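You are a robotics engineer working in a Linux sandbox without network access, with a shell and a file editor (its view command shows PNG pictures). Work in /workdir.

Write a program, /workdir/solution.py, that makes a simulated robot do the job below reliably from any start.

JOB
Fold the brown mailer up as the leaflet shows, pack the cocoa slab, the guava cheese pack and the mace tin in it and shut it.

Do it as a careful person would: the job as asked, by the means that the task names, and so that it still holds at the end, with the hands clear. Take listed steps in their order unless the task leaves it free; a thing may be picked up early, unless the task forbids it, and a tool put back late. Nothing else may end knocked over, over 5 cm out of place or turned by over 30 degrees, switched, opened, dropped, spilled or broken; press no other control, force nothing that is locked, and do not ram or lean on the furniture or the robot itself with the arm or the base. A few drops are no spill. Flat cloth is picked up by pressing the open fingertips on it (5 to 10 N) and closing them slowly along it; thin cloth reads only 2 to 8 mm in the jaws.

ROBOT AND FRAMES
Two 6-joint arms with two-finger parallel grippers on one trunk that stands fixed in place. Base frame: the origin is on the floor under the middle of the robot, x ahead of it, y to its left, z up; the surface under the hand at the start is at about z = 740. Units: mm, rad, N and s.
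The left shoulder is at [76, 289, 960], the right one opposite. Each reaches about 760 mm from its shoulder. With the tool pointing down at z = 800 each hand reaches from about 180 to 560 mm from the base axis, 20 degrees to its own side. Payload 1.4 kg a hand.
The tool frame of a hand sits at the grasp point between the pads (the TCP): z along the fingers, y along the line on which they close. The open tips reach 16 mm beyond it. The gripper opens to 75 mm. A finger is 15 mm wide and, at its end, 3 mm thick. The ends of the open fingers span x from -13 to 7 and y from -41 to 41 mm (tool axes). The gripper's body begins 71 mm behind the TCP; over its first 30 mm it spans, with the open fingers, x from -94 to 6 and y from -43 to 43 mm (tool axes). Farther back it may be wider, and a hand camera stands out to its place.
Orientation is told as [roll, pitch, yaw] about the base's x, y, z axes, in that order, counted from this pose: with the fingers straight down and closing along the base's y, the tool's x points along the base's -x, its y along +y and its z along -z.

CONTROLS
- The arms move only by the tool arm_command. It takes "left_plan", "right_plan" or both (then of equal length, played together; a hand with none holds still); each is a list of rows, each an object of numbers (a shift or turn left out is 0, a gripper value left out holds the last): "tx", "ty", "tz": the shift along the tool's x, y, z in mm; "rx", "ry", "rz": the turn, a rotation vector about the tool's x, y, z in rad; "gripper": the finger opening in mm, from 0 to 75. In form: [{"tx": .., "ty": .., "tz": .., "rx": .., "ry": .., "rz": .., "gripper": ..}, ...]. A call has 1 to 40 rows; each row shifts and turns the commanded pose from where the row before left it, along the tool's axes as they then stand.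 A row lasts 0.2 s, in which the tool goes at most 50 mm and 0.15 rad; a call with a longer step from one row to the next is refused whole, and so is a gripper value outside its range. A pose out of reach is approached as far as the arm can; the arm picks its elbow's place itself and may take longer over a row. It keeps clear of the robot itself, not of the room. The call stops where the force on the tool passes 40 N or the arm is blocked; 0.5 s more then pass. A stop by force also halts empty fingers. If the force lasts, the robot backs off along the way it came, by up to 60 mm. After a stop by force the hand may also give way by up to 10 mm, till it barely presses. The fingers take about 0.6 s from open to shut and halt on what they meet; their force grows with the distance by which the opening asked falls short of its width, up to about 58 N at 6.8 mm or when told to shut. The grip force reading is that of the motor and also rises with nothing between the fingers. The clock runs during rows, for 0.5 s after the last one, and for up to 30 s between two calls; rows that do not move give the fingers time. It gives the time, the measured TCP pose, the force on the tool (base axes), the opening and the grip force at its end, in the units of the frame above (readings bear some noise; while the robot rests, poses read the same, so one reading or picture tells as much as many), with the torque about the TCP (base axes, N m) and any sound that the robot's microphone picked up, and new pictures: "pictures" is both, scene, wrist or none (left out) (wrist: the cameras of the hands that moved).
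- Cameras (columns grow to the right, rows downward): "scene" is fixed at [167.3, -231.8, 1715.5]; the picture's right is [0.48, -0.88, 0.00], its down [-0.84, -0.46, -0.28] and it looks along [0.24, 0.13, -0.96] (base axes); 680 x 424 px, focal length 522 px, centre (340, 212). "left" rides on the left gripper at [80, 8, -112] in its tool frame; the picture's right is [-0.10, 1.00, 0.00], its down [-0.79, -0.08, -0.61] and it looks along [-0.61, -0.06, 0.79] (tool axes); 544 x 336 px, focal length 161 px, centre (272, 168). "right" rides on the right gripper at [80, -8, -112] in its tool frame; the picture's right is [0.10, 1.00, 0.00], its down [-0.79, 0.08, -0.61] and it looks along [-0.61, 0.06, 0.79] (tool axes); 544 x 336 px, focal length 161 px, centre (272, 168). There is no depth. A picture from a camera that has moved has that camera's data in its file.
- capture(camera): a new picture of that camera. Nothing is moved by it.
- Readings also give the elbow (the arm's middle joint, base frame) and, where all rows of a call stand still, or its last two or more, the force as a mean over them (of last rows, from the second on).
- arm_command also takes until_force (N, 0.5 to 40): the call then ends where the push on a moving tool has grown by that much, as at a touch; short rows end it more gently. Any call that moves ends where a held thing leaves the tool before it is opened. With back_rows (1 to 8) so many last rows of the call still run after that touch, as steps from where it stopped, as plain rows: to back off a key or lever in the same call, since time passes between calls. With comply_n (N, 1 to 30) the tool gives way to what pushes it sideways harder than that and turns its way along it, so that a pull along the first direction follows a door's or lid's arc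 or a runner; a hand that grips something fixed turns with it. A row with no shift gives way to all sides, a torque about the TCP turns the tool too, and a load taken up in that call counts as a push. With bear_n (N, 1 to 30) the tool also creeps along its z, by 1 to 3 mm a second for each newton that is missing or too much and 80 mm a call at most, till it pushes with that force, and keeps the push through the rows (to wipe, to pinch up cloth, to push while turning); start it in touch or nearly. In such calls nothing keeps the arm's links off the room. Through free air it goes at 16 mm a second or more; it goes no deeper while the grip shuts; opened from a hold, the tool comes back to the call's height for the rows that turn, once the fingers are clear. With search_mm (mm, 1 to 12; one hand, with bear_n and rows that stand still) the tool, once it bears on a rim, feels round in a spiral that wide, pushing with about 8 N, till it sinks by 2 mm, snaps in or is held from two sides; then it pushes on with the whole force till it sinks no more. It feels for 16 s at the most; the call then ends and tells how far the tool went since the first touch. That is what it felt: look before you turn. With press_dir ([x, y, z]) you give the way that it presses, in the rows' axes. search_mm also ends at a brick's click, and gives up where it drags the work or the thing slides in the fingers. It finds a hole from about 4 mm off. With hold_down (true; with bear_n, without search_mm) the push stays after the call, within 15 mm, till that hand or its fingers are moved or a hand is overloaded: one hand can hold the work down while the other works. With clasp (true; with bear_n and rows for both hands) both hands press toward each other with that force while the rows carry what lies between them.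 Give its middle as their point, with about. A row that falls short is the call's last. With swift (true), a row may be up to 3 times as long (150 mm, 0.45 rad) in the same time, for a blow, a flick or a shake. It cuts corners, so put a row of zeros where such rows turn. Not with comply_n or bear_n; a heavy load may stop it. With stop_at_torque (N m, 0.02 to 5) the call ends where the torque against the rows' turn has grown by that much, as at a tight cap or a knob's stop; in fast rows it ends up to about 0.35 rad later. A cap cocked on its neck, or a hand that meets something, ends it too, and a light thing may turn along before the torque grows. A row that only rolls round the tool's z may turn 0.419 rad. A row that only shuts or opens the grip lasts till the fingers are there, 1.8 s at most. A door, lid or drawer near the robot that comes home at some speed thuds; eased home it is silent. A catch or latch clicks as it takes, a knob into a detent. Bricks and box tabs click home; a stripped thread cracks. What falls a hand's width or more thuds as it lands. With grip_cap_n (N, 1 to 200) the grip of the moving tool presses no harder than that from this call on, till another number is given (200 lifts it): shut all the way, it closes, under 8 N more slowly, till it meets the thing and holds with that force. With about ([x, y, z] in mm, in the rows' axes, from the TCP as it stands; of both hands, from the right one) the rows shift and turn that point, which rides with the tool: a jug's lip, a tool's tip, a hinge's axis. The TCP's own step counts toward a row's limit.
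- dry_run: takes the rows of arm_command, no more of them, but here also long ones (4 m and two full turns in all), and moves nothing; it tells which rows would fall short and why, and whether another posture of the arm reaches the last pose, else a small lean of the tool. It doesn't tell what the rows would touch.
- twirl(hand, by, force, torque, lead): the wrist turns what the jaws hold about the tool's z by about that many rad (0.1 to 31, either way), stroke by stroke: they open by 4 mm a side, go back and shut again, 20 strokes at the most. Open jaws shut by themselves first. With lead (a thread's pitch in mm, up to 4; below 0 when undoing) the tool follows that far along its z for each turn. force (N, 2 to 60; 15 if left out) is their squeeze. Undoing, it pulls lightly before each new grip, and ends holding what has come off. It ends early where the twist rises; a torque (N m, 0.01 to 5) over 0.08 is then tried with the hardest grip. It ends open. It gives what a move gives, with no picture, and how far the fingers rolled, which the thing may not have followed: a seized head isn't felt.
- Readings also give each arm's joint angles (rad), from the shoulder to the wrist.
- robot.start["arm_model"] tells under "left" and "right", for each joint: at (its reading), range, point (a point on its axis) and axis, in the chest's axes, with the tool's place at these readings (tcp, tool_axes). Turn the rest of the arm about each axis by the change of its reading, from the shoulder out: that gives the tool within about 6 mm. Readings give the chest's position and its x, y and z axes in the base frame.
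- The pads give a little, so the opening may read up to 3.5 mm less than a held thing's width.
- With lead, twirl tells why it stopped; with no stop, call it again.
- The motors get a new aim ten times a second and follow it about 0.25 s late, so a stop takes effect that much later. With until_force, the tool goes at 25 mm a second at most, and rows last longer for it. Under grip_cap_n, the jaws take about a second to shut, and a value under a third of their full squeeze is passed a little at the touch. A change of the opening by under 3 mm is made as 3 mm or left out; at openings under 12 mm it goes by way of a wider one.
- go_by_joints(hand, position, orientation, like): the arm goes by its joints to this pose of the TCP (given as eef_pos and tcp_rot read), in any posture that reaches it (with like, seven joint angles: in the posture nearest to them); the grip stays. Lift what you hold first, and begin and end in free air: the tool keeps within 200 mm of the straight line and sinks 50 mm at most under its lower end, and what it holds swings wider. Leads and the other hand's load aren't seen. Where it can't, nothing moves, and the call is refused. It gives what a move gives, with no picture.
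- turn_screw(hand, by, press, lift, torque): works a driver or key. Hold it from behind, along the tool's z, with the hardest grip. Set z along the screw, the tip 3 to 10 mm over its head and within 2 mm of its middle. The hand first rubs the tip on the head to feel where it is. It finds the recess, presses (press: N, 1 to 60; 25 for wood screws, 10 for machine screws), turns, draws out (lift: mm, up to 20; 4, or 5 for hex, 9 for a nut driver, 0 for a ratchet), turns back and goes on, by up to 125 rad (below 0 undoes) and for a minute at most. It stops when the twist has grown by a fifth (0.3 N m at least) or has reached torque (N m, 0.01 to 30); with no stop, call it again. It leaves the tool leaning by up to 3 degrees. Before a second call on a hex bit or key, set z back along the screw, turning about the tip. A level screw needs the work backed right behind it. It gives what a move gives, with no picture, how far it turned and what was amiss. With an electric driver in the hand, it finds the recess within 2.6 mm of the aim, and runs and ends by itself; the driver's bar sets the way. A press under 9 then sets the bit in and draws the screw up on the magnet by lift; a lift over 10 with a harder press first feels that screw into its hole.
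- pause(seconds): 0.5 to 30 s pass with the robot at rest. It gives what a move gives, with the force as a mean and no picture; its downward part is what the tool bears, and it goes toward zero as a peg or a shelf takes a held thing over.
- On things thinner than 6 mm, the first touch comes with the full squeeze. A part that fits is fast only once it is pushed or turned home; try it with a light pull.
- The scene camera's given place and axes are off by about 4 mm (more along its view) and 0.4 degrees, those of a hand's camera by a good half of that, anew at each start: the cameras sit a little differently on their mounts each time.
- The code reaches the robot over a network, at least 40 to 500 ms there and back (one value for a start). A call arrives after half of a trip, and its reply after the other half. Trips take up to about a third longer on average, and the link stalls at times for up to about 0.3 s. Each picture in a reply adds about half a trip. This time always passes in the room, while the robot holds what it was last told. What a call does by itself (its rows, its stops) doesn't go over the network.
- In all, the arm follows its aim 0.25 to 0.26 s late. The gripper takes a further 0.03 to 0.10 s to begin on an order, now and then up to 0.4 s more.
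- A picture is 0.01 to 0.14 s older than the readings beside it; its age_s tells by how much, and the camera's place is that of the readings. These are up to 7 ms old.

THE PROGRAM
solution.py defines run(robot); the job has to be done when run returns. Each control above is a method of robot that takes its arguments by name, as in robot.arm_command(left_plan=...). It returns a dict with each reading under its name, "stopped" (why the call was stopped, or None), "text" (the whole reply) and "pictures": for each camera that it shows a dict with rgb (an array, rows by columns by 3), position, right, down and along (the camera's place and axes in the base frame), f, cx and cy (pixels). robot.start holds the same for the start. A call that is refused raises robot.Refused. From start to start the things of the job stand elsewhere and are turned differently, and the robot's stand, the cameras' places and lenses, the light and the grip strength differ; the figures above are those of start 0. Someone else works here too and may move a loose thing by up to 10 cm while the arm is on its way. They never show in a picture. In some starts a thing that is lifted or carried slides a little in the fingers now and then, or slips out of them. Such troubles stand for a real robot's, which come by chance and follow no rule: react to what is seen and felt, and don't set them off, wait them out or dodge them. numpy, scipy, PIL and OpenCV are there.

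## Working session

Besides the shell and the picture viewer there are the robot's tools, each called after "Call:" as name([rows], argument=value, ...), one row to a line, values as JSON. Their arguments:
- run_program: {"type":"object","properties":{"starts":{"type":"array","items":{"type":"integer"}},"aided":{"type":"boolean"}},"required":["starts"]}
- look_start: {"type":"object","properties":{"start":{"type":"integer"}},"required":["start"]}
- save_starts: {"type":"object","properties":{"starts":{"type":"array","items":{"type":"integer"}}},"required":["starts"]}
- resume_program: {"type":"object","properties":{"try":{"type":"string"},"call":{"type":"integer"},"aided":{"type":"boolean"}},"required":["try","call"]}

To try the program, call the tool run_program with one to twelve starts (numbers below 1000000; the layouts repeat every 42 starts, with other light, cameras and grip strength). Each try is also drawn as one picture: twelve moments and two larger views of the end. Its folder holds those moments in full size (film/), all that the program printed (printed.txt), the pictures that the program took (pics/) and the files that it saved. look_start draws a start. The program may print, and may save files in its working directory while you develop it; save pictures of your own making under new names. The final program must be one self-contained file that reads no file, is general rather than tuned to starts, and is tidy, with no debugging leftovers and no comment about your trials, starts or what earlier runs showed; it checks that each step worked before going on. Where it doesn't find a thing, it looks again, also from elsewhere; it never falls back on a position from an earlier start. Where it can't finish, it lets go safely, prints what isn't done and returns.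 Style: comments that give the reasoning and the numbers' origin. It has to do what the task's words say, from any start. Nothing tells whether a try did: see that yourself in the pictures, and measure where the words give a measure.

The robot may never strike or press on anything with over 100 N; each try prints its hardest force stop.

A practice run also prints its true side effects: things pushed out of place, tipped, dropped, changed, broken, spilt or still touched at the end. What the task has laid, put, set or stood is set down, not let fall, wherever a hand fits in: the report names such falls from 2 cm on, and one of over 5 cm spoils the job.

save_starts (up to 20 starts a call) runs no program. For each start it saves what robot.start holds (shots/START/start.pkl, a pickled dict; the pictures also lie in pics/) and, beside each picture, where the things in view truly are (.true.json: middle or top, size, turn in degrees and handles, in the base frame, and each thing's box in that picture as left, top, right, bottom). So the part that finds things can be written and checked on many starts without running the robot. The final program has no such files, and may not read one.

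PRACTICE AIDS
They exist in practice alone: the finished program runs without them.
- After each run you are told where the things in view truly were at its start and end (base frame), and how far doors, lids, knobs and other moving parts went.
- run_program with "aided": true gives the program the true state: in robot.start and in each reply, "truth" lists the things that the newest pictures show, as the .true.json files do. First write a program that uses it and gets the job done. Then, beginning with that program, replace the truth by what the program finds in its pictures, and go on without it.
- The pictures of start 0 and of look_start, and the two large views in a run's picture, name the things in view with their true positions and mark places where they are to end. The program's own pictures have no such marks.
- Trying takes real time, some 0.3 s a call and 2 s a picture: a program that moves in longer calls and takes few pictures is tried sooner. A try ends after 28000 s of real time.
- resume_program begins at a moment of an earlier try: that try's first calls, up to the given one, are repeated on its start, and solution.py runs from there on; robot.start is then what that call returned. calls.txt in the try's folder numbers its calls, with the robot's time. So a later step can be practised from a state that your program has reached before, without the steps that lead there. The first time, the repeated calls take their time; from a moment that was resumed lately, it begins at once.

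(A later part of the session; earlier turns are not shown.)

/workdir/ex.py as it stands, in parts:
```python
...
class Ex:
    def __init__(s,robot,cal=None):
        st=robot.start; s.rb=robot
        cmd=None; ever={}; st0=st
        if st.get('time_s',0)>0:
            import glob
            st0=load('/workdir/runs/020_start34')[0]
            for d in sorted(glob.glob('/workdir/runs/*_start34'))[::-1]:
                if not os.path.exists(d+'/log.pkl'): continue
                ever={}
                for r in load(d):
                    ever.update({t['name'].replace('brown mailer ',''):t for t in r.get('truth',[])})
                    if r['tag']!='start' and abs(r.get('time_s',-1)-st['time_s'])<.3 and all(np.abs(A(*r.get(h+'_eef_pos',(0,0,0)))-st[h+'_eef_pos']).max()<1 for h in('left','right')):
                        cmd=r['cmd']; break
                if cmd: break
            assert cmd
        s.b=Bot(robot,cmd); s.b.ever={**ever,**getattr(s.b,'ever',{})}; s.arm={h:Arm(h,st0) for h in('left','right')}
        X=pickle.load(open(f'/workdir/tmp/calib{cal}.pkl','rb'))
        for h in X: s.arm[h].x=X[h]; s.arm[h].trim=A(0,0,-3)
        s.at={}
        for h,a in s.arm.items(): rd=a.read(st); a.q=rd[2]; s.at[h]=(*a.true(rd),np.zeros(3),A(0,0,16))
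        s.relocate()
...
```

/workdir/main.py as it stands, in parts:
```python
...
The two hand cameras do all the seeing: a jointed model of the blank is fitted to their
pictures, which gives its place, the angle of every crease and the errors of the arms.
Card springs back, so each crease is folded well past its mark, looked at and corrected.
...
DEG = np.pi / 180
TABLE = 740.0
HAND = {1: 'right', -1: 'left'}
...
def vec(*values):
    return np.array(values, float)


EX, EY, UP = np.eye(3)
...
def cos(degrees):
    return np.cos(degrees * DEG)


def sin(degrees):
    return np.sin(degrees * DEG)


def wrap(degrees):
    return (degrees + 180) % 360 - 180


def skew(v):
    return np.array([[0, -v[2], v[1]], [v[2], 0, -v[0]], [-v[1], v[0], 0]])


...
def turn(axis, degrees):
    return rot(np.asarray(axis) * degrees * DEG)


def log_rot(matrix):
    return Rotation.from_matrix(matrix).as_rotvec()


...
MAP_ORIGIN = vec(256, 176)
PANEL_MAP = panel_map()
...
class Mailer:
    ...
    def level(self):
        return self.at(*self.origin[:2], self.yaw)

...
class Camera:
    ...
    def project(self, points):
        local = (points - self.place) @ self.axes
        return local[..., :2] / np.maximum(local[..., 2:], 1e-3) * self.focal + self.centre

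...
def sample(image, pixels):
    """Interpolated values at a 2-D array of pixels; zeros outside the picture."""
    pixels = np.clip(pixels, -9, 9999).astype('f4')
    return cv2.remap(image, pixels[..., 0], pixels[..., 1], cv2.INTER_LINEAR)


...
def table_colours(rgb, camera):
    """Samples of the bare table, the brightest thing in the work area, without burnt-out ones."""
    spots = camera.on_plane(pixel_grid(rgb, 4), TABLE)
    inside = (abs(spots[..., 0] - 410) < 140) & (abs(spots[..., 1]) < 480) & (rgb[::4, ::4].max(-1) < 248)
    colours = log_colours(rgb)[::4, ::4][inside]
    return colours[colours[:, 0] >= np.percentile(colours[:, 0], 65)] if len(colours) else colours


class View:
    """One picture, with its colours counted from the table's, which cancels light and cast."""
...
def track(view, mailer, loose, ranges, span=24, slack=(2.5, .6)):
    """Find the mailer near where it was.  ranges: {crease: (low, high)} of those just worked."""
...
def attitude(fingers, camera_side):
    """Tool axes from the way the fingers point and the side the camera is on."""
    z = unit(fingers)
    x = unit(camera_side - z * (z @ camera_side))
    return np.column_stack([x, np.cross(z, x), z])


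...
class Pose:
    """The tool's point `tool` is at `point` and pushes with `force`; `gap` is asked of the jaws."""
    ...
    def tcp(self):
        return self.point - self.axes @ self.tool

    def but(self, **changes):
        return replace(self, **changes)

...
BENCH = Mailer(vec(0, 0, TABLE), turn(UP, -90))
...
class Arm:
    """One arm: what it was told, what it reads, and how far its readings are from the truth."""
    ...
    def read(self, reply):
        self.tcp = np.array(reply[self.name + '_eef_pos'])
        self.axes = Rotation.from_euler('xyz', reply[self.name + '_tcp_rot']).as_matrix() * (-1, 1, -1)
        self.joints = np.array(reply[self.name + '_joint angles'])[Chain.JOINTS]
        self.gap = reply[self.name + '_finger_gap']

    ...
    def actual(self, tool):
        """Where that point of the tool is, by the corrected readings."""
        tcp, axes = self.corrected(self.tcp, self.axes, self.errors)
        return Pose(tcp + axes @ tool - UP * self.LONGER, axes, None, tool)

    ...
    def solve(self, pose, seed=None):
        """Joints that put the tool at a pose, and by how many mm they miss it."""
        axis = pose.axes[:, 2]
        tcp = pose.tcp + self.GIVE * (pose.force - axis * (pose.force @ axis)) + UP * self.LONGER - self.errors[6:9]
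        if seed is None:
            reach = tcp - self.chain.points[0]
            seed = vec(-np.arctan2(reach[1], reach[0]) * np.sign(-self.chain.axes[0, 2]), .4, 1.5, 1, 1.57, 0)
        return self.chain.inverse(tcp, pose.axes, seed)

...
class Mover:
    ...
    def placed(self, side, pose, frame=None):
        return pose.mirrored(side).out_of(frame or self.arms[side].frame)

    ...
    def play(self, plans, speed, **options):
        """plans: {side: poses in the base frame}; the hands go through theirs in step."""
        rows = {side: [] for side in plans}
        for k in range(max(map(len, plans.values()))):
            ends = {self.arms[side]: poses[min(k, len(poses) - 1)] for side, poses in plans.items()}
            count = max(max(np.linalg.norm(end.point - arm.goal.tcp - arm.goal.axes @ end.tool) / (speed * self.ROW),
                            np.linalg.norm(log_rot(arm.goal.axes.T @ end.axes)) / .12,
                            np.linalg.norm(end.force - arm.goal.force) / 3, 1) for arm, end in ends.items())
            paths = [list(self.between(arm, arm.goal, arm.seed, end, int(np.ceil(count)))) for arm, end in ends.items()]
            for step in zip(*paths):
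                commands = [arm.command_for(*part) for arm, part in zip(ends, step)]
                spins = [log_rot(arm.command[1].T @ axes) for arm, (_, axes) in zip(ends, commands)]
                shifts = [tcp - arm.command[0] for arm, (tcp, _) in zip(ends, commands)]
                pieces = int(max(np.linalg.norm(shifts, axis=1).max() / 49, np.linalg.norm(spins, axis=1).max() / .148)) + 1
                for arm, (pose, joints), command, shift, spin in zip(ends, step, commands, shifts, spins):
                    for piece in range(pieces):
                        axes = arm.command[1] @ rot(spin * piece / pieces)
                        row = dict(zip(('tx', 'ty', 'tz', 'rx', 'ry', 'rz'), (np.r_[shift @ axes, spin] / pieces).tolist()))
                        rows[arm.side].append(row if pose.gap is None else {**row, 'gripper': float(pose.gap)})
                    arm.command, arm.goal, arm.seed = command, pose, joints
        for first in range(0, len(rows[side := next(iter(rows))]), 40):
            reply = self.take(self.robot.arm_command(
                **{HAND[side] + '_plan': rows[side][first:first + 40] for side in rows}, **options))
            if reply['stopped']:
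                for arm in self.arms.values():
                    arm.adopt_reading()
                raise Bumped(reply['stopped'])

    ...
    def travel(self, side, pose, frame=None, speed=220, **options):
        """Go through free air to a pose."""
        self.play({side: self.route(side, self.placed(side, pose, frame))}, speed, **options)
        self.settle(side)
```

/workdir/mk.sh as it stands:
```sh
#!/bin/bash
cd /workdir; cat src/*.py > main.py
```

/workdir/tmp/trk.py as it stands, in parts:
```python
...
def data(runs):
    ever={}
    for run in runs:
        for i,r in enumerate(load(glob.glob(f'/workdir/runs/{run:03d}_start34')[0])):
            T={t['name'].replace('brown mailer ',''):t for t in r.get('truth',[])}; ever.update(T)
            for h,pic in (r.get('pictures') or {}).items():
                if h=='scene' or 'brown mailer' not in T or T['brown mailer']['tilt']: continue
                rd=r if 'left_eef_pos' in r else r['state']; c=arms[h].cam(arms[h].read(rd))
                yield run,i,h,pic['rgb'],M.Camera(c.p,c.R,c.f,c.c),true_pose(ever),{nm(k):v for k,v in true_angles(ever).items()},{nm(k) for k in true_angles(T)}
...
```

```bash
cd /workdir && python3 - <<'E'
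import re
s=open('src/40_arm.py').read()
s=s.replace("seed = vec(-np.arctan2(reach[1], reach[0]) * np.sign(-self.chain.axes[0, 2]), .4, 1.5, 1, 1.57, 0)","seed = vec(self.side * np.arctan2(reach[1], reach[0]), .4, 1.5, 1, 1.57, 0)")
open('src/40_arm.py','w').write(s)
E
cat > src/60_watch.py <<'E'
# ---------------------------------------------------------------- looking, and learning the arms

MAP_CELL = 6.0
MAP_POINTS = np.stack(np.meshgrid(np.arange(-60, 860, MAP_CELL), np.arange(-720, 720, MAP_CELL), [TABLE],
                                  indexing='ij'), -1)[:, :, 0]


def from_above(views, layer):
    """The mean of a layer of several views on a map of the table, and how well each cell is seen."""
    total = weight = 0
    for view in views:
        pixels = view.camera.project(MAP_POINTS)
        seen = sample(view.known, pixels) * (300 / np.linalg.norm(MAP_POINTS - view.camera.place, axis=-1)) ** 3
        total, weight = total + seen * sample(layer(view).astype('f4'), pixels), weight + seen
    return (total / (weight + .01)).astype('f4'), weight


def find_blank(views):
    """The flat blank anywhere within reach and at any turn: card inside it, none around it."""
    card, _ = from_above(views, lambda view: (2 * view.card - 1) * (view.red < .25))
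    offsets = np.stack(np.meshgrid(*[np.arange(-52, 53) * MAP_CELL] * 2, indexing='ij'), -1)
    x, y = MAP_POINTS[..., 0], MAP_POINTS[..., 1]
    best = -np.inf, None
    for yaw in range(-180, 180, 4):
        cell = np.clip(offsets @ turn(UP, yaw)[:2, :2] + MAP_ORIGIN, 0, 511).astype(int)
        inside = (PANEL_MAP[cell[..., 1], cell[..., 0]] >= 0).astype('f4')
        around = cv2.dilate(inside, np.ones((13, 13))) - inside
        score = cv2.filter2D(card, -1, (inside / inside.sum() - around / around.sum()) / 2, borderType=cv2.BORDER_CONSTANT)
        score[(x < 130) | (x > 640) | (abs(y) > 450)] = -1
        k = np.unravel_index(score.argmax(), score.shape)
        if score[k] > best[0]:
            best = score[k], BENCH.at(x[k], y[k], yaw)
    return best


def finger_apex(rgb, expected, reach=11):
    """The pixel of a dark fingertip's point against a bright ground, or None."""
    left, top = np.rint(expected).astype(int) - reach
    grey = rgb[top:top + 2 * reach + 1, left:left + 2 * reach + 1].astype('f4').mean(-1)
    grey = cv2.resize(grey, None, fx=4, fy=4, interpolation=cv2.INTER_CUBIC)
    ground, finger = np.median(grey[:20]), np.percentile(grey[-20:], 10)
    _, labels = cv2.connectedComponents((grey < (ground + finger) / 2).astype('u1'))
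    rows, columns = np.nonzero(labels == np.bincount(labels[-1], minlength=2)[1:].argmax() + 1)
    if finger > .55 * ground or len(rows) < 50 or rows.min() < 4:
        return None
    point = columns[rows < rows.min() + 8]
    return (vec(point.mean(), rows.min()) + .5) / 4 - .5 + (left, top) if np.ptp(point) <= 32 else None


def aimed(elevation, azimuth, roll):
    """The right hand pointing inward, down by elevation and toward the lid by azimuth.  The
    camera is underneath at roll 0 and on the robot's side at roll 90."""
    fingers = vec(-cos(elevation) * cos(azimuth), cos(elevation) * sin(azimuth), -sin(elevation))
    return attitude(fingers, -UP) @ turn(UP, roll)


class Watcher(Mover):
    """Keeps track of the mailer.  While it lies flat, each picture of it also teaches a Kalman
    filter the errors of that arm; the filter's state is both arms' errors and x, y, yaw."""
    ROUGH = (12, 3)  # slack in height and tilt for an arm whose errors are not yet known

    def __init__(self, robot):
        super().__init__(robot)
        self.covariance = np.diag(np.r_[Arm.SPREAD, Arm.SPREAD, 60, 60, 20] ** 2)
        self.tints = {side: [] for side in HAND}
        self.loose = {}  # creases that have been worked, and how far they may give

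    def snap(self, side):
        return self.robot.capture(camera=HAND[side])['pictures'][HAND[side]]

    def view(self, side, picture):
        arm = self.arms[side]
        camera = arm.camera(picture, arm.errors)
        if len(self.tints[side]) < 8 and len(colours := table_colours(picture['rgb'], camera)) > 100:
            self.tints[side].append(np.median(colours[:, 1:], 0))
        return View(picture['rgb'], camera, np.median(self.tints[side], 0) if self.tints[side] else vec(.08, -.18))

    def believe(self, side, mailer):
        self.mailer = mailer.level()
        for arm in self.arms.values():
            if arm.side == side or not arm.holding:
                arm.frame = self.mailer

    def filter(self, side, residual, noise, gate):
        """Update the filter so that residual(errors, blank) tends to zero, unless it is an outlier."""
        own = slice(0, 17) if side > 0 else slice(17, 34)
        state = np.r_[self.arms[1].errors, self.arms[-1].errors, self.mailer.origin[:2], self.mailer.yaw]
        miss = residual(state[own], state[34:])
        slopes = np.zeros((len(miss), len(state)))
        for k in np.r_[own, 34:37]:
            nudged = state + 1e-4 * np.eye(len(state))[k]
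            slopes[:, k] = (residual(nudged[own], nudged[34:]) - miss) / 1e-4
        inverse = np.linalg.inv(slopes @ self.covariance @ slopes.T + noise)
        if miss @ inverse @ miss > gate:
            return False
        gain = self.covariance @ slopes.T @ inverse
        state = state - gain @ miss
        self.covariance = self.covariance - gain @ slopes @ self.covariance
        for arm, errors in zip((self.arms[1], self.arms[-1]), (state[:17], state[17:34])):
            arm.errors = errors
            arm.goal = arm.actual(arm.goal.tool).but(gap=arm.goal.gap)
        self.believe(side, self.mailer.at(*state[34:]))
        return True

    def forget_place(self):
        self.covariance[34:, :] = self.covariance[:, 34:] = 0
        self.covariance[34:, 34:] = np.diag(vec(60, 60, 20) ** 2)

    def learn_fingers(self, side, picture):
        """The fingertips in the picture tell where the camera sits on the hand."""
        arm = self.arms[side]
        for k in (-1, 1) if arm.gap > 20 else (0,):
            tip = vec(6, k * (arm.gap / 2 + 1.7), 16)
            found = finger_apex(picture['rgb'], arm.camera(picture, arm.errors, True).project(tip))
            if found is not None:
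                self.filter(side, lambda errors, _: arm.camera(picture, errors, True).project(tip) - found,
                            np.eye(2) * .5 ** 2, 14)

    def learn(self, side, picture):
        """Learn from a picture of the flat blank; False if it was not found in it."""
        arm, view = self.arms[side], self.view(side, picture)
        for span in 24, 130:
            fit = track(view, self.mailer, {}, {}, span, self.ROUGH)
            if fit.share > .7 and fit.matched > 50:
                break
        else:
            return False

        def residual(errors, blank):
            camera = arm.camera(picture, errors)
            spin = camera.axes @ view.camera.axes.T
            origin = camera.place + spin @ (fit.mailer.origin - view.camera.place)
            return np.r_[origin - (*blank[:2], TABLE), log_rot(spin @ fit.mailer.axes @ turn(UP, -blank[2])) / DEG]

        # Friction leaves each posture off by about 0.8 mm and 0.35 degrees, whatever is learnt.
        lever = np.eye(6)
        lever[:3, 3:] = -skew(fit.mailer.origin - arm.tcp) * DEG
        noise = np.linalg.inv(fit.information) + lever @ np.diag(vec(.8, .8, .8, .35, .35, .35) ** 2) @ lever.T
        if not self.filter(side, residual, noise, 30):
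            self.forget_place()  # the blank has been moved
            if not self.filter(side, residual, noise, 30):
                return False
        self.learn_fingers(side, picture)
        return True

    def survey(self, places):
        """Pictures of the table with both hands from each of these places."""
        shots = []
        for u, v, z, lean in places:
            for side in sorted(HAND, key=lambda s: s * self.arms[s].tcp[1]):
                self.travel(side, Pose(vec(u, v, z), attitude(vec(0, sin(lean), -cos(lean)), -EY), 0), BENCH)
            shots += [(side, self.snap(side), self.arms[side].joints) for side in HAND]
        return shots

    def aside(self, side):
        """Out of the other hand's way and view."""
        self.travel(side, Pose(vec(290, 340, 170), aimed(70, 0, 60), 0), BENCH)

    def calibrate(self, side, attitudes, distance):
        """Look at the flat blank with the wrist turned in ways like those of the work."""
        self.aside(-side)
        arm, seen = self.arms[side], 0
        middle = (self.mailer.origin + self.mailer.axes @ vec(0, 40, 0) - BENCH.origin) @ BENCH.axes * (side, 1, 1)
        for axes in attitudes:
            wanted = middle - axes[:, 2] * distance + axes[:, 0] * (45, 45, 0)
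            for part in np.linspace(0, 1, 6):
                pose = Pose(wanted + part * (vec(170, 350, wanted[2]) - wanted) * (1, 1, 0), axes, 0)
                u, v, _ = pose.point
                if -40 < u < 380 and 280 < v < 470 and arm.solve(self.placed(side, pose, BENCH))[1] < 1:
                    self.travel(side, pose, BENCH)
                    seen += self.learn(side, self.snap(side))
                    break
        return seen


E
cat > src/99_run.py <<'E'
E
cat > dev.py <<'E'
import sys,pickle,time,os,glob; sys.path.insert(0,'/workdir')
import numpy as np, main as M
np.set_printoptions(precision=1,suppress=True,linewidth=200)
class Rec:
    def __init__(s,robot):
        s.rb=robot; s.start=robot.start; s.Refused=robot.Refused; s.ever={}; s.truth={}; s.n=0; s.t=robot.start.get('time_s',0); s.keep('start',{},robot.start); s.force=False
    def keep(s,name,kw,r):
        if 'truth' in r and r.get('pictures'): s.truth={t['name'].replace('brown mailer ',''):t for t in r['truth']}; s.ever.update(s.truth)
        s.t=r.get('time_s',s.t)
        with open('log.pkl','ab') as f: pickle.dump(dict(r,call=name),f)
        for k in r:
            if ' hand' in k: print('   CLIP',s.n,k[:5],r[k][:90])
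        if r.get('stopped'): print('   STOP',s.n,r['stopped'][:80])
    def __getattr__(s,name):
        def f(**kw):
            if name=='arm_command' and s.force: kw['pictures']='wrist'
            r=getattr(s.rb,name)(**kw); s.n+=1; s.keep(name,kw,r); return r
        return f
def load(d):
    L=[]
    with open(d+'/log.pkl','rb') as f:
        while True:
            try: L.append(pickle.load(f))
            except EOFError: return L
E
cat > solution.py <<'E'
import sys; sys.path.insert(0,'/workdir')
from dev import *
from main import *
def run(robot):
    rb=Rec(robot); w=Watcher(rb); t0=time.time()
    shots=w.survey([(130,330,250,10),(340,400,230,20)])
    sc,m=find_blank([w.view(s,p) for s,p,_ in shots]); T=rb.ever['brown mailer']; w.believe(1,m)
    err=lambda:np.array([*(w.mailer.origin[:2]-T['centre'][:2]),wrap(w.mailer.yaw-T['yaw'])])
    print('blank',T['centre'],T['yaw'],round(sc,2),err())
    at=[aimed(85,0,90),aimed(85,0,0),aimed(45,0,90),aimed(42,0,0),aimed(40,45,50),aimed(50,20,125),aimed(60,70,-40)]
    for s in(1,-1): print(w.calibrate(s,at,160),err(),w.arms[s].errors/Arm.SPREAD)
    shots2=w.survey([(130,330,250,10),(340,400,230,20)])
    pickle.dump(dict(arms=w.arms,shots=shots,shots2=shots2,mailer=w.mailer,ever=rb.ever,tints=w.tints),open('s.pkl','wb')); print(rb.t,time.time()-t0)
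E
./mk.sh; cat > tmp/fake.py <<'E'
import sys; sys.path.insert(0,'/workdir')
from main import *
import pickle,time
class Fake:
    def __init__(s,n): s.start=pickle.load(open(f'/workdir/shots/{n}/start.pkl','rb')); s.r=dict(s.start); s.w=None; s.rows=0
    def arm_command(s,**k):
        for sd,h in HAND.items():
            if h+'_plan' in k:
                a=s.w.arms[sd]; s.r[h+'_eef_pos']=a.command[0]; s.r[h+'_tcp_rot']=Rotation.from_matrix(a.command[1]*(-1,1,-1)).as_euler('xyz'); s.r[h+'_joint angles']=np.insert(a.seed,2,0); s.r[h+'_finger_gap']=k[h+'_plan'][-1].get('gripper',s.r[h+'_finger_gap'])
                for r in k[h+'_plan']: assert np.linalg.norm([r['tx'],r['ty'],r['tz']])<50 and np.linalg.norm([r['rx'],r['ry'],r['rz']])<.15
                n=len(k[h+'_plan'])
        s.rows+=n; return s.r
    def pause(s,**k): return s.r
    def capture(s,camera): return s.start
if __name__=='__main__':
    for n in(0,7,9):
        f=Fake(n); w=f.w=Watcher(f); t=time.time(); w.survey([(130,330,250,10),(340,400,230,20)]); print(f.rows,time.time()-t)
        sc,m=find_blank([w.view(s,f.start['pictures'][HAND[s]]) for s in HAND]); print(sc,m.origin,m.yaw,time.time()-t); w.believe(1,m); w.learn=lambda *a:1
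        at=[aimed(85,0,90),aimed(85,0,0),aimed(45,0,90),aimed(42,0,0),aimed(40,45,50),aimed(50,20,125),aimed(60,70,-40)]
        print([w.calibrate(s,at,160) for s in HAND],f.rows,time.time()-t)
E
python3 tmp/fake.py
```

```text
21 0.04927706718444824
0.80201626 [ 354. -150.  740.] -95.99999999998573 0.3151082992553711
[7, 7] 230 0.7300543785095215
28 0.06501030921936035
0.821056 [ 342. -264.  740.] -107.99999999999054 0.3173830509185791
[7, 7] 235 0.7247164249420166
23 0.05200362205505371
0.6478038 [ 486. -276.  740.] -23.999999999996852 0.2910785675048828
[7, 7] 230 0.6789119243621826
```

Call:
run_program(starts=[34,9,11,12,33,7], aided=true)

```text
start 34: the program ran to its end; ended at 72 s after 46 calls; force stops 0; side effects: none; picture: runs/073_start34/film.png
truly, at the start (base frame, mm): brown mailer middle [341.0, 49.0, 741.0], turned -81.0 degrees; cocoa slab middle [543.0, 255.0, 748.0], turned -61.0 degrees; brown mailer inside top [345.0, 50.0, 743.0], turned -81.0 degrees; guava cheese pack middle [552.0, 411.0, 748.0], turned -31.0 degrees; mace tin middle [595.0, -233.0, 748.0], turned -163.0 degrees; brown mailer right wall top middle [365.0, -101.0, 741.0], turned to -0.0 degrees (shut 90.0, open 0.0); brown mailer right outer wall middle [359.0, -65.0, 741.0], turned to -0.0 degrees (shut 90.0, open 0.0); brown mailer right front ear middle [276.0, -65.0, 741.0], turned to -0.0 degrees (shut 90.0, open 0.0); brown mailer right inner wall middle [370.0, -135.0, 741.0], turned to -0.0 degrees (shut 90.0, open 0.0); brown mailer right back ear middle [439.0, -39.0, 741.0], turned to 0.0 degrees (shut 90.0, open 0.0); brown mailer front wall middle [259.0, 36.0, 741.0], turned to 0.0 degrees (shut 90.0, open 0.0); brown mailer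 left inner wall middle [313.0, 234.0, 741.0], turned to -0.0 degrees (shut 90.0, open 0.0); brown mailer left wall top middle [318.0, 199.0, 741.0], turned to -0.0 degrees (shut 90.0, open 0.0); brown mailer left outer wall middle [324.0, 164.0, 741.0], turned to -0.0 degrees (shut 90.0, open 0.0); brown mailer back wall middle [425.0, 62.0, 741.0], turned to -0.0 degrees (shut 90.0, open 0.0); brown mailer left front ear middle [244.0, 138.0, 741.0], turned to -0.0 degrees (shut 90.0, open 0.0)
truly, at the end (base frame, mm): brown mailer middle [341.0, 49.0, 741.0], turned -81.0 degrees; cocoa slab middle [543.0, 255.0, 748.0], turned -61.0 degrees; brown mailer inside top [345.0, 50.0, 743.0], turned -81.0 degrees; guava cheese pack middle [552.0, 411.0, 748.0], turned -31.0 degrees; mace tin middle [595.0, -233.0, 748.0], turned -163.0 degrees; brown mailer left inner wall middle [313.0, 234.0, 741.0], turned to -0.0 degrees (shut 90.0, open 0.0); brown mailer left wall top middle [318.0, 199.0, 741.0], turned to -0.0 degrees (shut 90.0, open 0.0); brown mailer left back ear middle [407.0, 164.0, 741.0], turned to 0.0 degrees (shut 90.0, open 0.0); brown mailer left outer wall middle [324.0, 164.0, 741.0], turned to -0.0 degrees (shut 90.0, open 0.0); brown mailer left lid wing middle [491.0, 170.0, 741.0], turned to 0.0 degrees (shut 90.0, open 0.0); brown mailer right inner wall middle [370.0, -135.0, 741.0], turned to -0.0 degrees (shut 90.0, open 0.0); brown mailer right wall top middle [365.0, -101.0, 741.0], turned to -0.0 degrees (shut 90.0, open 0.0); brown mailer left front ear middle [244.0, 138.0, 741.0], turned to -0.0 degrees (shut 90.0, open 0.0); brown mailer right outer wall middle [359.0, -65.0, 741.0], turned to -0.0 degrees (shut 90.0, open 0.0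); brown mailer back wall middle [425.0, 62.0, 741.0], turned to -0.0 degrees (shut 90.0, open 0.0); brown mailer lid middle [506.0, 75.0, 741.0], turned to -0.0 degrees (shut 90.0, open 0.0)
truly, parts that move: brown mailer right wall top turns from 90 (shut) to 0 (open) degrees: -0 at the start, -0 to -0 on the way, -0 at the end; brown mailer right outer wall turns from 90 (shut) to 0 (open) degrees: -0 at the start, -0 to -0 on the way, -0 at the end; brown mailer right front ear turns from 90 (shut) to 0 (open) degrees: -0 at the start, -0 to -0 on the way, -0 at the end; brown mailer right inner wall turns from 90 (shut) to 0 (open) degrees: -0 at the start, -0 to -0 on the way, -0 at the end; brown mailer right back ear turns from 90 (shut) to 0 (open) degrees: 0 at the start, 0 to 0 on the way, 0 at the end; brown mailer front wall turns from 90 (shut) to 0 (open) degrees: 0 at the start, 0 to 0 on the way, 0 at the end; brown mailer left inner wall turns from 90 (shut) to 0 (open) degrees: -0 at the start, -0 to -0 on the way, -0 at the end; brown mailer left wall top turns from 90 (shut) to 0 (open) degrees: -0 at the start, -0 to -0 on the way, -0 at the end
blank [341.0, 49.0, 741.0] -81.0 0.69 [19. -1.  1.]
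7 [-5.4 -0.9 -1.3] [-0.3  0.2  0.6  1.   0.8  0.9  0.1 -0.   0.6 -0.1  0.2  0.1  0.2  0.2 -0.  -0.1 -0.2]
7 [-11.3   0.1  -0.6] [ 0.3  0.1  0.2  0.9 -0.1 -1.1  0.2  0.4  0.4  0.1 -0.9  0.1 -0.2 -0.2  0.1  0.2 -0.1]
71.6 56.06995487213135

start 9: the program ran to its end; ended at 76 s after 48 calls; force stops 0; side effects: none; picture: runs/073_start9/film.png
truly, at the start (base frame, mm): brown mailer middle [479.0, -265.0, 741.0], turned -28.0 degrees; cocoa slab middle [475.0, 340.0, 748.0], turned 124.0 degrees; brown mailer inside top [481.0, -262.0, 743.0], turned -28.0 degrees; guava cheese pack middle [333.0, 19.0, 748.0], turned -113.0 degrees; mace tin middle [498.0, -516.0, 748.0], turned 109.0 degrees; brown mailer left front ear middle [350.0, -291.0, 741.0], turned to -0.0 degrees (shut 90.0, open 0.0); brown mailer left wall top middle [344.0, -195.0, 741.0], turned to -0.0 degrees (shut 90.0, open 0.0); brown mailer left inner wall middle [314.0, -179.0, 741.0], turned to -0.0 degrees (shut 90.0, open 0.0); brown mailer left outer wall middle [376.0, -212.0, 741.0], turned to -0.0 degrees (shut 90.0, open 0.0); brown mailer front wall middle [440.0, -340.0, 741.0], turned to 0.0 degrees (shut 90.0, open 0.0); brown mailer left back ear middle [426.0, -145.0, 741.0], turned to 0.0 degrees (shut 90.0, open 0.0); brown mailer left lid wing middle [471.0, -74.0, 741.0], turned to 0.0 degrees (shut 90.0, open 0.0); brown mailer back wall middle [518.0, -191.0, 741.0], turned to -0.0 degrees (shut 90.0, open 0.0); brown mailer right front ear middle [531.0, -386.0, 741.0], turned to -0.0 degrees (shut 90.0, open 0.0); brown mailer right outer wall middle [582.0, -319.0, 741.0], turned to -0.0 degrees (shut 90.0, open 0.0); brown mailer lid middle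 [556.0, -118.0, 741.0], turned to -0.0 degrees (shut 90.0, open 0.0)
truly, at the end (base frame, mm): brown mailer middle [479.0, -265.0, 741.0], turned -28.0 degrees; cocoa slab middle [475.0, 340.0, 748.0], turned 124.0 degrees; brown mailer inside top [481.0, -262.0, 743.0], turned -28.0 degrees; guava cheese pack middle [333.0, 19.0, 748.0], turned -113.0 degrees; mace tin middle [498.0, -516.0, 748.0], turned 109.0 degrees; brown mailer front wall middle [440.0, -340.0, 741.0], turned to 0.0 degrees (shut 90.0, open 0.0); brown mailer left front ear middle [350.0, -291.0, 741.0], turned to -0.0 degrees (shut 90.0, open 0.0); brown mailer left outer wall middle [376.0, -212.0, 741.0], turned to -0.0 degrees (shut 90.0, open 0.0); brown mailer right front ear middle [531.0, -386.0, 741.0], turned to -0.0 degrees (shut 90.0, open 0.0); brown mailer left wall top middle [344.0, -195.0, 741.0], turned to -0.0 degrees (shut 90.0, open 0.0); brown mailer right outer wall middle [582.0, -319.0, 741.0], turned to -0.0 degrees (shut 90.0, open 0.0); brown mailer left inner wall middle [314.0, -179.0, 741.0], turned to -0.0 degrees (shut 90.0, open 0.0); brown mailer back wall middle [518.0, -191.0, 741.0], turned to -0.0 degrees (shut 90.0, open 0.0); brown mailer left back ear middle [426.0, -145.0, 741.0], turned to 0.0 degrees (shut 90.0, open 0.0); brown mailer right wall top middle [613.0, -336.0, 741.0], turned to -0.0 degrees (shut 90.0, open 0.0); brown mailer right back ear middle [608.0, -240.0, 741.0], turned to 0.0 degrees (shut 90.0, open 0.0)
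truly, parts that move: brown mailer left front ear turns from 90 (shut) to 0 (open) degrees: -0 at the start, -0 to -0 on the way, -0 at the end; brown mailer left wall top turns from 90 (shut) to 0 (open) degrees: -0 at the start, -0 to -0 on the way, -0 at the end; brown mailer left inner wall turns from 90 (shut) to 0 (open) degrees: -0 at the start, -0 to -0 on the way, -0 at the end; brown mailer left outer wall turns from 90 (shut) to 0 (open) degrees: -0 at the start, -0 to -0 on the way, -0 at the end; brown mailer front wall turns from 90 (shut) to 0 (open) degrees: 0 at the start, 0 to 0 on the way, 0 at the end; brown mailer left back ear turns from 90 (shut) to 0 (open) degrees: 0 at the start, 0 to 0 on the way, 0 at the end; brown mailer left lid wing turns from 90 (shut) to 0 (open) degrees: 0 at the start, 0 to 0 on the way, 0 at the end; brown mailer back wall turns from 90 (shut) to 0 (open) degrees: -0 at the start, -0 to -0 on the way, -0 at the end
blank [479.0, -265.0, 741.0] -28.0 0.68 [ 1. 13. -4.]
7 [-12.7  -9.   -0.5] [-0.2  0.2 -0.2  1.1  0.9 -0.7  0.   0.  -0.2 -0.3  1.2  0.3 -0.3  0.1 -0.1  0.1  0. ]
7 [-6.8 -1.9 -0.2] [ 0.9 -0.3  0.5 -0.4  1.6 -0.1 -0.5 -0.8  0.4  0.   1.2 -0.7  0.3  0.5  0.4  0.2 -0.1]
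   CLIP 39 right row 5 (row 5: the arm would meet the other arm; short by 4.0 mm and 0.017 rad)
   CLIP 40 right row 1 (row 1: the arm would meet the other arm; short by 18.0 mm and 0.052 rad)
75.8 60.946375131607056

start 11: the program ran to its end; ended at 76 s after 48 calls; force stops 0; side effects: none; picture: runs/073_start11/film.png
truly, at the start (base frame, mm): brown mailer middle [462.0, -156.0, 741.0], turned -94.0 degrees; cocoa slab middle [439.0, 193.0, 748.0], turned -112.0 degrees; brown mailer inside top [466.0, -156.0, 743.0], turned -94.0 degrees; guava cheese pack middle [623.0, 126.0, 748.0], turned 129.0 degrees; mace tin middle [569.0, -406.0, 748.0], turned 169.0 degrees; brown mailer right front ear middle [372.0, -252.0, 741.0], turned to -0.0 degrees (shut 90.0, open 0.0); brown mailer front wall middle [379.0, -150.0, 741.0], turned to 0.0 degrees (shut 90.0, open 0.0); brown mailer right outer wall middle [454.0, -272.0, 741.0], turned to -0.0 degrees (shut 90.0, open 0.0); brown mailer right wall top middle [451.0, -308.0, 741.0], turned to -0.0 degrees (shut 90.0, open 0.0); brown mailer left front ear middle [388.0, -48.0, 741.0], turned to -0.0 degrees (shut 90.0, open 0.0); brown mailer right inner wall middle [448.0, -342.0, 741.0], turned to -0.0 degrees (shut 90.0, open 0.0); brown mailer right back ear middle [537.0, -265.0, 741.0], turned to 0.0 degrees (shut 90.0, open 0.0); brown mailer back wall middle [546.0, -162.0, 741.0], turned to -0.0 degrees (shut 90.0, open 0.0); brown mailer left outer wall middle [471.0, -40.0, 741.0], turned to -0.0 degrees (shut 90.0, open 0.0); brown mailer left inner wall middle [476.0, 30.0, 741.0], turned to -0.0 degrees (shut 90.0, open 0.0); brown mailer left wall top middle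 [474.0, -5.0, 741.0], turned to -0.0 degrees (shut 90.0, open 0.0)
truly, at the end (base frame, mm): brown mailer middle [462.0, -156.0, 741.0], turned -94.0 degrees; cocoa slab middle [439.0, 193.0, 748.0], turned -112.0 degrees; brown mailer inside top [466.0, -156.0, 743.0], turned -94.0 degrees; guava cheese pack middle [623.0, 126.0, 748.0], turned 129.0 degrees; mace tin middle [569.0, -406.0, 748.0], turned 169.0 degrees; brown mailer right inner wall middle [448.0, -342.0, 741.0], turned to -0.0 degrees (shut 90.0, open 0.0); brown mailer right wall top middle [451.0, -308.0, 741.0], turned to -0.0 degrees (shut 90.0, open 0.0); brown mailer right outer wall middle [454.0, -272.0, 741.0], turned to -0.0 degrees (shut 90.0, open 0.0); brown mailer right front ear middle [372.0, -252.0, 741.0], turned to -0.0 degrees (shut 90.0, open 0.0); brown mailer right back ear middle [537.0, -265.0, 741.0], turned to 0.0 degrees (shut 90.0, open 0.0); brown mailer front wall middle [379.0, -150.0, 741.0], turned to 0.0 degrees (shut 90.0, open 0.0); brown mailer back wall middle [546.0, -162.0, 741.0], turned to -0.0 degrees (shut 90.0, open 0.0); brown mailer right lid wing middle [621.0, -264.0, 741.0], turned to 0.0 degrees (shut 90.0, open 0.0); brown mailer lid middle [628.0, -169.0, 741.0], turned to -0.0 degrees (shut 90.0, open 0.0); brown mailer left front ear middle [388.0, -48.0, 741.0], turned to -0.0 degrees (shut 90.0, open 0.0); brown mailer left outer wall middle [471.0, -40.0, 741.0], turned to -0.0 degrees (shut 90.0, open 0.0)
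truly, parts that move: brown mailer right front ear turns from 90 (shut) to 0 (open) degrees: -0 at the start, -0 to -0 on the way, -0 at the end; brown mailer front wall turns from 90 (shut) to 0 (open) degrees: 0 at the start, 0 to 0 on the way, 0 at the end; brown mailer right outer wall turns from 90 (shut) to 0 (open) degrees: -0 at the start, -0 to -0 on the way, -0 at the end; brown mailer right wall top turns from 90 (shut) to 0 (open) degrees: -0 at the start, -0 to -0 on the way, -0 at the end; brown mailer left front ear turns from 90 (shut) to 0 (open) degrees: -0 at the start, -0 to -0 on the way, -0 at the end; brown mailer right inner wall turns from 90 (shut) to 0 (open) degrees: -0 at the start, -0 to -0 on the way, -0 at the end; brown mailer right back ear turns from 90 (shut) to 0 (open) degrees: 0 at the start, 0 to 0 on the way, 0 at the end; brown mailer back wall turns from 90 (shut) to 0 (open) degrees: -0 at the start, -0 to -0 on the way, -0 at the end
blank [462.0, -156.0, 741.0] -94.0 0.78 [-12.   0.   2.]
6 [0.7 3.5 0.1] [ 0.1 -0.8  1.  -0.5 -0.2 -0.  -0.  -0.   0.9  0.2 -0.1 -0.4 -0.4 -0.1 -0.   0.1 -0.3]
7 [ 1.4  0.7 -0.1] [-0.2 -0.1  0.2 -0.  -0.   0.5 -0.   0.2  0.2 -0.  -0.3  0.1 -0.3 -0.3  0.  -0.2 -0.1]
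   CLIP 39 right row 13 (row 13: the arm would meet the other arm; short by 4.0 mm and 0.0 rad)
   CLIP 40 right row 1 (row 1: the arm would meet the other arm; short by 15.0 mm and 0.0 rad)
75.7 59.17392587661743

start 12: the program ran to its end; ended at 89 s after 46 calls; force stops 0; side effects: none; picture: runs/073_start12/film.png
truly, at the start (base frame, mm): brown mailer middle [495.0, 35.0, 741.0], turned 74.0 degrees; cocoa slab middle [373.0, 252.0, 748.0], turned -39.0 degrees; brown mailer inside top [491.0, 37.0, 743.0], turned 74.0 degrees; guava cheese pack middle [574.0, 335.0, 748.0], turned -129.0 degrees; mace tin middle [329.0, -132.0, 748.0], turned 113.0 degrees; brown mailer right lid wing middle [363.0, 174.0, 741.0], turned to 0.0 degrees (shut 90.0, open 0.0); brown mailer left back ear middle [387.0, -40.0, 741.0], turned to 0.0 degrees (shut 90.0, open 0.0); brown mailer left lid wing middle [309.0, -10.0, 741.0], turned to 0.0 degrees (shut 90.0, open 0.0); brown mailer left wall top middle [452.0, -110.0, 741.0], turned to -0.0 degrees (shut 90.0, open 0.0); brown mailer left inner wall middle [442.0, -144.0, 741.0], turned to -0.0 degrees (shut 90.0, open 0.0); brown mailer left outer wall middle [462.0, -76.0, 741.0], turned to -0.0 degrees (shut 90.0, open 0.0); brown mailer right back ear middle [445.0, 157.0, 741.0], turned to 0.0 degrees (shut 90.0, open 0.0); brown mailer tuck flap middle [260.0, 104.0, 741.0], turned to -0.0 degrees (shut 90.0, open 0.0); brown mailer lid middle [335.0, 82.0, 741.0], turned to -0.0 degrees (shut 90.0, open 0.0); brown mailer back wall middle [414.0, 59.0, 741.0], turned to -0.0 degrees (shut 90.0, open 0.0); brown mailer left front ear middle [545.0, -86.0, 741.0], turned to -0.0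 degrees (shut 90.0, open 0.0)
truly, at the end (base frame, mm): brown mailer middle [495.0, 35.0, 741.0], turned 74.0 degrees; cocoa slab middle [373.0, 252.0, 748.0], turned -39.0 degrees; brown mailer inside top [491.0, 37.0, 743.0], turned 74.0 degrees; guava cheese pack middle [574.0, 335.0, 748.0], turned -129.0 degrees; mace tin middle [329.0, -132.0, 748.0], turned 113.0 degrees; brown mailer right lid wing middle [363.0, 174.0, 741.0], turned to 0.0 degrees (shut 90.0, open 0.0); brown mailer right back ear middle [445.0, 157.0, 741.0], turned to 0.0 degrees (shut 90.0, open 0.0); brown mailer right inner wall middle [548.0, 215.0, 741.0], turned to -0.0 degrees (shut 90.0, open 0.0); brown mailer left inner wall middle [442.0, -144.0, 741.0], turned to -0.0 degrees (shut 90.0, open 0.0); brown mailer right wall top middle [538.0, 181.0, 741.0], turned to -0.0 degrees (shut 90.0, open 0.0); brown mailer left wall top middle [452.0, -110.0, 741.0], turned to -0.0 degrees (shut 90.0, open 0.0); brown mailer right outer wall middle [528.0, 147.0, 741.0], turned to -0.0 degrees (shut 90.0, open 0.0); brown mailer left outer wall middle [462.0, -76.0, 741.0], turned to -0.0 degrees (shut 90.0, open 0.0); brown mailer lid middle [335.0, 82.0, 741.0], turned to -0.0 degrees (shut 90.0, open 0.0); brown mailer left front ear middle [545.0, -86.0, 741.0], turned to -0.0 degrees (shut 90.0, open 0.0); brown mailer back wall middle [414.0, 59.0, 741.0], turned to -0.0 degrees (shut 90.0, open 0.0)
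truly, parts that move: brown mailer right lid wing turns from 90 (shut) to 0 (open) degrees: 0 at the start, 0 to 0 on the way, 0 at the end; brown mailer left back ear turns from 90 (shut) to 0 (open) degrees: 0 at the start, 0 to 0 on the way, 0 at the end; brown mailer left lid wing turns from 90 (shut) to 0 (open) degrees: 0 at the start, 0 to 0 on the way, 0 at the end; brown mailer left wall top turns from 90 (shut) to 0 (open) degrees: -0 at the start, -0 to -0 on the way, -0 at the end; brown mailer left inner wall turns from 90 (shut) to 0 (open) degrees: -0 at the start, -0 to -0 on the way, -0 at the end; brown mailer left outer wall turns from 90 (shut) to 0 (open) degrees: -0 at the start, -0 to -0 on the way, -0 at the end; brown mailer right back ear turns from 90 (shut) to 0 (open) degrees: 0 at the start, 0 to 0 on the way, 0 at the end; brown mailer tuck flap turns from 90 (shut) to 0 (open) degrees: -0 at the start, -0 to -0 on the way, -0 at the end
blank [495.0, 35.0, 741.0] 74.0 0.71 [15.  7.  2.]
7 [-14.    2.6  -0.5] [ 0.1  0.4 -0.5  1.8  0.3  1.   0.1  0.  -0.4 -2.6  0.6  2.7 -0.4  0.2 -0.  -0.9 -0.4]
7 [-11.9  -2.2  -0.6] [-0.2 -0.2  0.8  0.5 -0.6  0.7 -0.1  0.7  0.5  0.3 -0.   0.8  0.4 -0.1 -0.3 -0.1 -0.4]
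87.9 65.60172033309937

start 33: the program ran to its end; ended at 77 s after 48 calls; force stops 0; side effects: none; picture: runs/073_start33/film.png
truly, at the start (base frame, mm): brown mailer middle [387.0, -231.0, 741.0], turned -67.0 degrees; cocoa slab middle [335.0, 109.0, 748.0], turned 109.0 degrees; brown mailer inside top [391.0, -229.0, 743.0], turned -67.0 degrees; guava cheese pack middle [443.0, 239.0, 748.0], turned -145.0 degrees; mace tin middle [232.0, -441.0, 748.0], turned 176.0 degrees; brown mailer left inner wall middle [316.0, -58.0, 741.0], turned to -0.0 degrees (shut 90.0, open 0.0); brown mailer left wall top middle [329.0, -91.0, 741.0], turned to -0.0 degrees (shut 90.0, open 0.0); brown mailer left outer wall middle [343.0, -124.0, 741.0], turned to -0.0 degrees (shut 90.0, open 0.0); brown mailer right front ear middle [351.0, -357.0, 741.0], turned to -0.0 degrees (shut 90.0, open 0.0); brown mailer front wall middle [310.0, -263.0, 741.0], turned to 0.0 degrees (shut 90.0, open 0.0); brown mailer left front ear middle [272.0, -168.0, 741.0], turned to -0.0 degrees (shut 90.0, open 0.0); brown mailer left back ear middle [424.0, -104.0, 741.0], turned to 0.0 degrees (shut 90.0, open 0.0); brown mailer right outer wall middle [432.0, -338.0, 741.0], turned to -0.0 degrees (shut 90.0, open 0.0); brown mailer right wall top middle [446.0, -371.0, 741.0], turned to -0.0 degrees (shut 90.0, open 0.0); brown mailer right inner wall middle [459.0, -403.0, 741.0], turned to -0.0 degrees (shut 90.0, open 0.0); brown mailer left lid wing middle [504.0, -79.0, 741.0], turned to 0.0 degrees (shut 90.0, open 0.0)
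truly, at the end (base frame, mm): brown mailer middle [387.0, -231.0, 741.0], turned -67.0 degrees; cocoa slab middle [335.0, 109.0, 748.0], turned 109.0 degrees; brown mailer inside top [391.0, -229.0, 743.0], turned -67.0 degrees; guava cheese pack middle [443.0, 239.0, 748.0], turned -145.0 degrees; mace tin middle [232.0, -441.0, 748.0], turned 176.0 degrees; brown mailer right front ear middle [351.0, -357.0, 741.0], turned to -0.0 degrees (shut 90.0, open 0.0); brown mailer right outer wall middle [432.0, -338.0, 741.0], turned to -0.0 degrees (shut 90.0, open 0.0); brown mailer right wall top middle [446.0, -371.0, 741.0], turned to -0.0 degrees (shut 90.0, open 0.0); brown mailer right inner wall middle [459.0, -403.0, 741.0], turned to -0.0 degrees (shut 90.0, open 0.0); brown mailer front wall middle [310.0, -263.0, 741.0], turned to 0.0 degrees (shut 90.0, open 0.0); brown mailer right back ear middle [503.0, -294.0, 741.0], turned to 0.0 degrees (shut 90.0, open 0.0); brown mailer back wall middle [465.0, -199.0, 741.0], turned to -0.0 degrees (shut 90.0, open 0.0); brown mailer right lid wing middle [578.0, -255.0, 741.0], turned to 0.0 degrees (shut 90.0, open 0.0); brown mailer left front ear middle [272.0, -168.0, 741.0], turned to -0.0 degrees (shut 90.0, open 0.0); brown mailer left outer wall middle [343.0, -124.0, 741.0], turned to -0.0 degrees (shut 90.0, open 0.0); brown mailer lid middle [541.0, -167.0, 741.0], turned to -0.0 degrees (shut 90.0, open 0.0)
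truly, parts that move: brown mailer left inner wall turns from 90 (shut) to 0 (open) degrees: -0 at the start, -0 to -0 on the way, -0 at the end; brown mailer left wall top turns from 90 (shut) to 0 (open) degrees: -0 at the start, -0 to -0 on the way, -0 at the end; brown mailer left outer wall turns from 90 (shut) to 0 (open) degrees: -0 at the start, -0 to -0 on the way, -0 at the end; brown mailer right front ear turns from 90 (shut) to 0 (open) degrees: -0 at the start, -0 to -0 on the way, -0 at the end; brown mailer front wall turns from 90 (shut) to 0 (open) degrees: 0 at the start, 0 to 0 on the way, 0 at the end; brown mailer left front ear turns from 90 (shut) to 0 (open) degrees: -0 at the start, -0 to -0 on the way, -0 at the end; brown mailer left back ear turns from 90 (shut) to 0 (open) degrees: 0 at the start, 0 to 0 on the way, 0 at the end; brown mailer right outer wall turns from 90 (shut) to 0 (open) degrees: -0 at the start, -0 to -0 on the way, -0 at the end
blank [387.0, -231.0, 741.0] -67.0 0.86 [-9. -3. -1.]
7 [2.4 3.3 0. ] [ 0.1 -0.2  0.1 -0.3 -0.4 -0.2 -0.  -0.   0.3  0.   0.5  0.5 -0.1 -0.2 -0.2  0.3 -0.2]
7 [ 6.4  2.2 -0.1] [ 0.2 -0.1  0.4 -0.8  1.  -0.3 -0.3  0.   0.7  0.2 -0.7  0.   0.1 -0.8 -0.2 -0.1 -0.1]
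   CLIP 39 right row 20 (row 20: the arm would meet the other arm; short by 21.0 mm and 0.0 rad)
   CLIP 40 right row 1 (row 1: the arm would meet the other arm; short by 12.0 mm and 0.0 rad)
76.7 60.42400908470154

start 7: the program ran to its end; ended at 76 s after 46 calls; force stops 0; side effects: none; picture: runs/073_start7/film.png
truly, at the start (base frame, mm): brown mailer middle [336.0, -262.0, 741.0], turned -108.0 degrees; cocoa slab middle [545.0, 144.0, 748.0], turned -38.0 degrees; brown mailer inside top [340.0, -263.0, 743.0], turned -108.0 degrees; guava cheese pack middle [446.0, 29.0, 748.0], turned -161.0 degrees; mace tin middle [299.0, -548.0, 748.0], turned 37.0 degrees; brown mailer right outer wall middle [300.0, -372.0, 741.0], turned to -0.0 degrees (shut 90.0, open 0.0); brown mailer right wall top middle [288.0, -406.0, 741.0], turned to -0.0 degrees (shut 90.0, open 0.0); brown mailer right inner wall middle [277.0, -439.0, 741.0], turned to -0.0 degrees (shut 90.0, open 0.0); brown mailer right back ear middle [382.0, -386.0, 741.0], turned to 0.0 degrees (shut 90.0, open 0.0); brown mailer right front ear middle [226.0, -333.0, 741.0], turned to -0.0 degrees (shut 90.0, open 0.0); brown mailer back wall middle [416.0, -289.0, 741.0], turned to -0.0 degrees (shut 90.0, open 0.0); brown mailer front wall middle [257.0, -236.0, 741.0], turned to 0.0 degrees (shut 90.0, open 0.0); brown mailer right lid wing middle [464.0, -406.0, 741.0], turned to 0.0 degrees (shut 90.0, open 0.0); brown mailer lid middle [494.0, -315.0, 741.0], turned to -0.0 degrees (shut 90.0, open 0.0); brown mailer left back ear middle [447.0, -191.0, 741.0], turned to 0.0 degrees (shut 90.0, open 0.0); brown mailer left outer wall middle [373.0, -152.0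, 741.0], turned to -0.0 degrees (shut 90.0, open 0.0)
truly, at the end (base frame, mm): brown mailer middle [336.0, -262.0, 741.0], turned -108.0 degrees; cocoa slab middle [545.0, 144.0, 748.0], turned -38.0 degrees; brown mailer inside top [340.0, -263.0, 743.0], turned -108.0 degrees; guava cheese pack middle [446.0, 29.0, 748.0], turned -161.0 degrees; mace tin middle [299.0, -548.0, 748.0], turned 37.0 degrees; brown mailer back wall middle [416.0, -289.0, 741.0], turned to -0.0 degrees (shut 90.0, open 0.0); brown mailer right back ear middle [382.0, -386.0, 741.0], turned to 0.0 degrees (shut 90.0, open 0.0); brown mailer right outer wall middle [300.0, -372.0, 741.0], turned to -0.0 degrees (shut 90.0, open 0.0); brown mailer right lid wing middle [464.0, -406.0, 741.0], turned to 0.0 degrees (shut 90.0, open 0.0); brown mailer lid middle [494.0, -315.0, 741.0], turned to -0.0 degrees (shut 90.0, open 0.0); brown mailer right wall top middle [288.0, -406.0, 741.0], turned to -0.0 degrees (shut 90.0, open 0.0); brown mailer left back ear middle [447.0, -191.0, 741.0], turned to 0.0 degrees (shut 90.0, open 0.0); brown mailer right inner wall middle [277.0, -439.0, 741.0], turned to -0.0 degrees (shut 90.0, open 0.0); brown mailer right front ear middle [226.0, -333.0, 741.0], turned to -0.0 degrees (shut 90.0, open 0.0); brown mailer front wall middle [257.0, -236.0, 741.0], turned to 0.0 degrees (shut 90.0, open 0.0); brown mailer left lid wing middle [524.0, -224.0, 741.0], turned to 0.0 degrees (shut 90.0, open 0.0)
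truly, parts that move: brown mailer right outer wall turns from 90 (shut) to 0 (open) degrees: -0 at the start, -0 to -0 on the way, -0 at the end; brown mailer right wall top turns from 90 (shut) to 0 (open) degrees: -0 at the start, -0 to -0 on the way, -0 at the end; brown mailer right inner wall turns from 90 (shut) to 0 (open) degrees: -0 at the start, -0 to -0 on the way, -0 at the end; brown mailer right back ear turns from 90 (shut) to 0 (open) degrees: 0 at the start, 0 to 0 on the way, 0 at the end; brown mailer right front ear turns from 90 (shut) to 0 (open) degrees: -0 at the start, -0 to -0 on the way, -0 at the end; brown mailer back wall turns from 90 (shut) to 0 (open) degrees: -0 at the start, -0 to -0 on the way, -0 at the end; brown mailer front wall turns from 90 (shut) to 0 (open) degrees: 0 at the start, 0 to 0 on the way, 0 at the end; brown mailer right lid wing turns from 90 (shut) to 0 (open) degrees: 0 at the start, 0 to 0 on the way, 0 at the end
blank [336.0, -262.0, 741.0] -108.0 0.66 [ 6. 10.  0.]
7 [-11.8  -3.1  -0.5] [-0.3 -0.3  0.6  0.7  0.1  0.3  0.1  0.   0.1 -1.2  0.5  1.3  0.1  0.8 -0.   0.1 -0.3]
7 [ 0.3 -4.3 -1. ] [ 0.7  0.1 -0.2 -1.4  0.5  0.1 -1.  -0.2  0.5 -0.7  0.3 -1.   0.5 -0.3 -0.1 -0.5 -0.2]
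75.9 57.662086963653564
```

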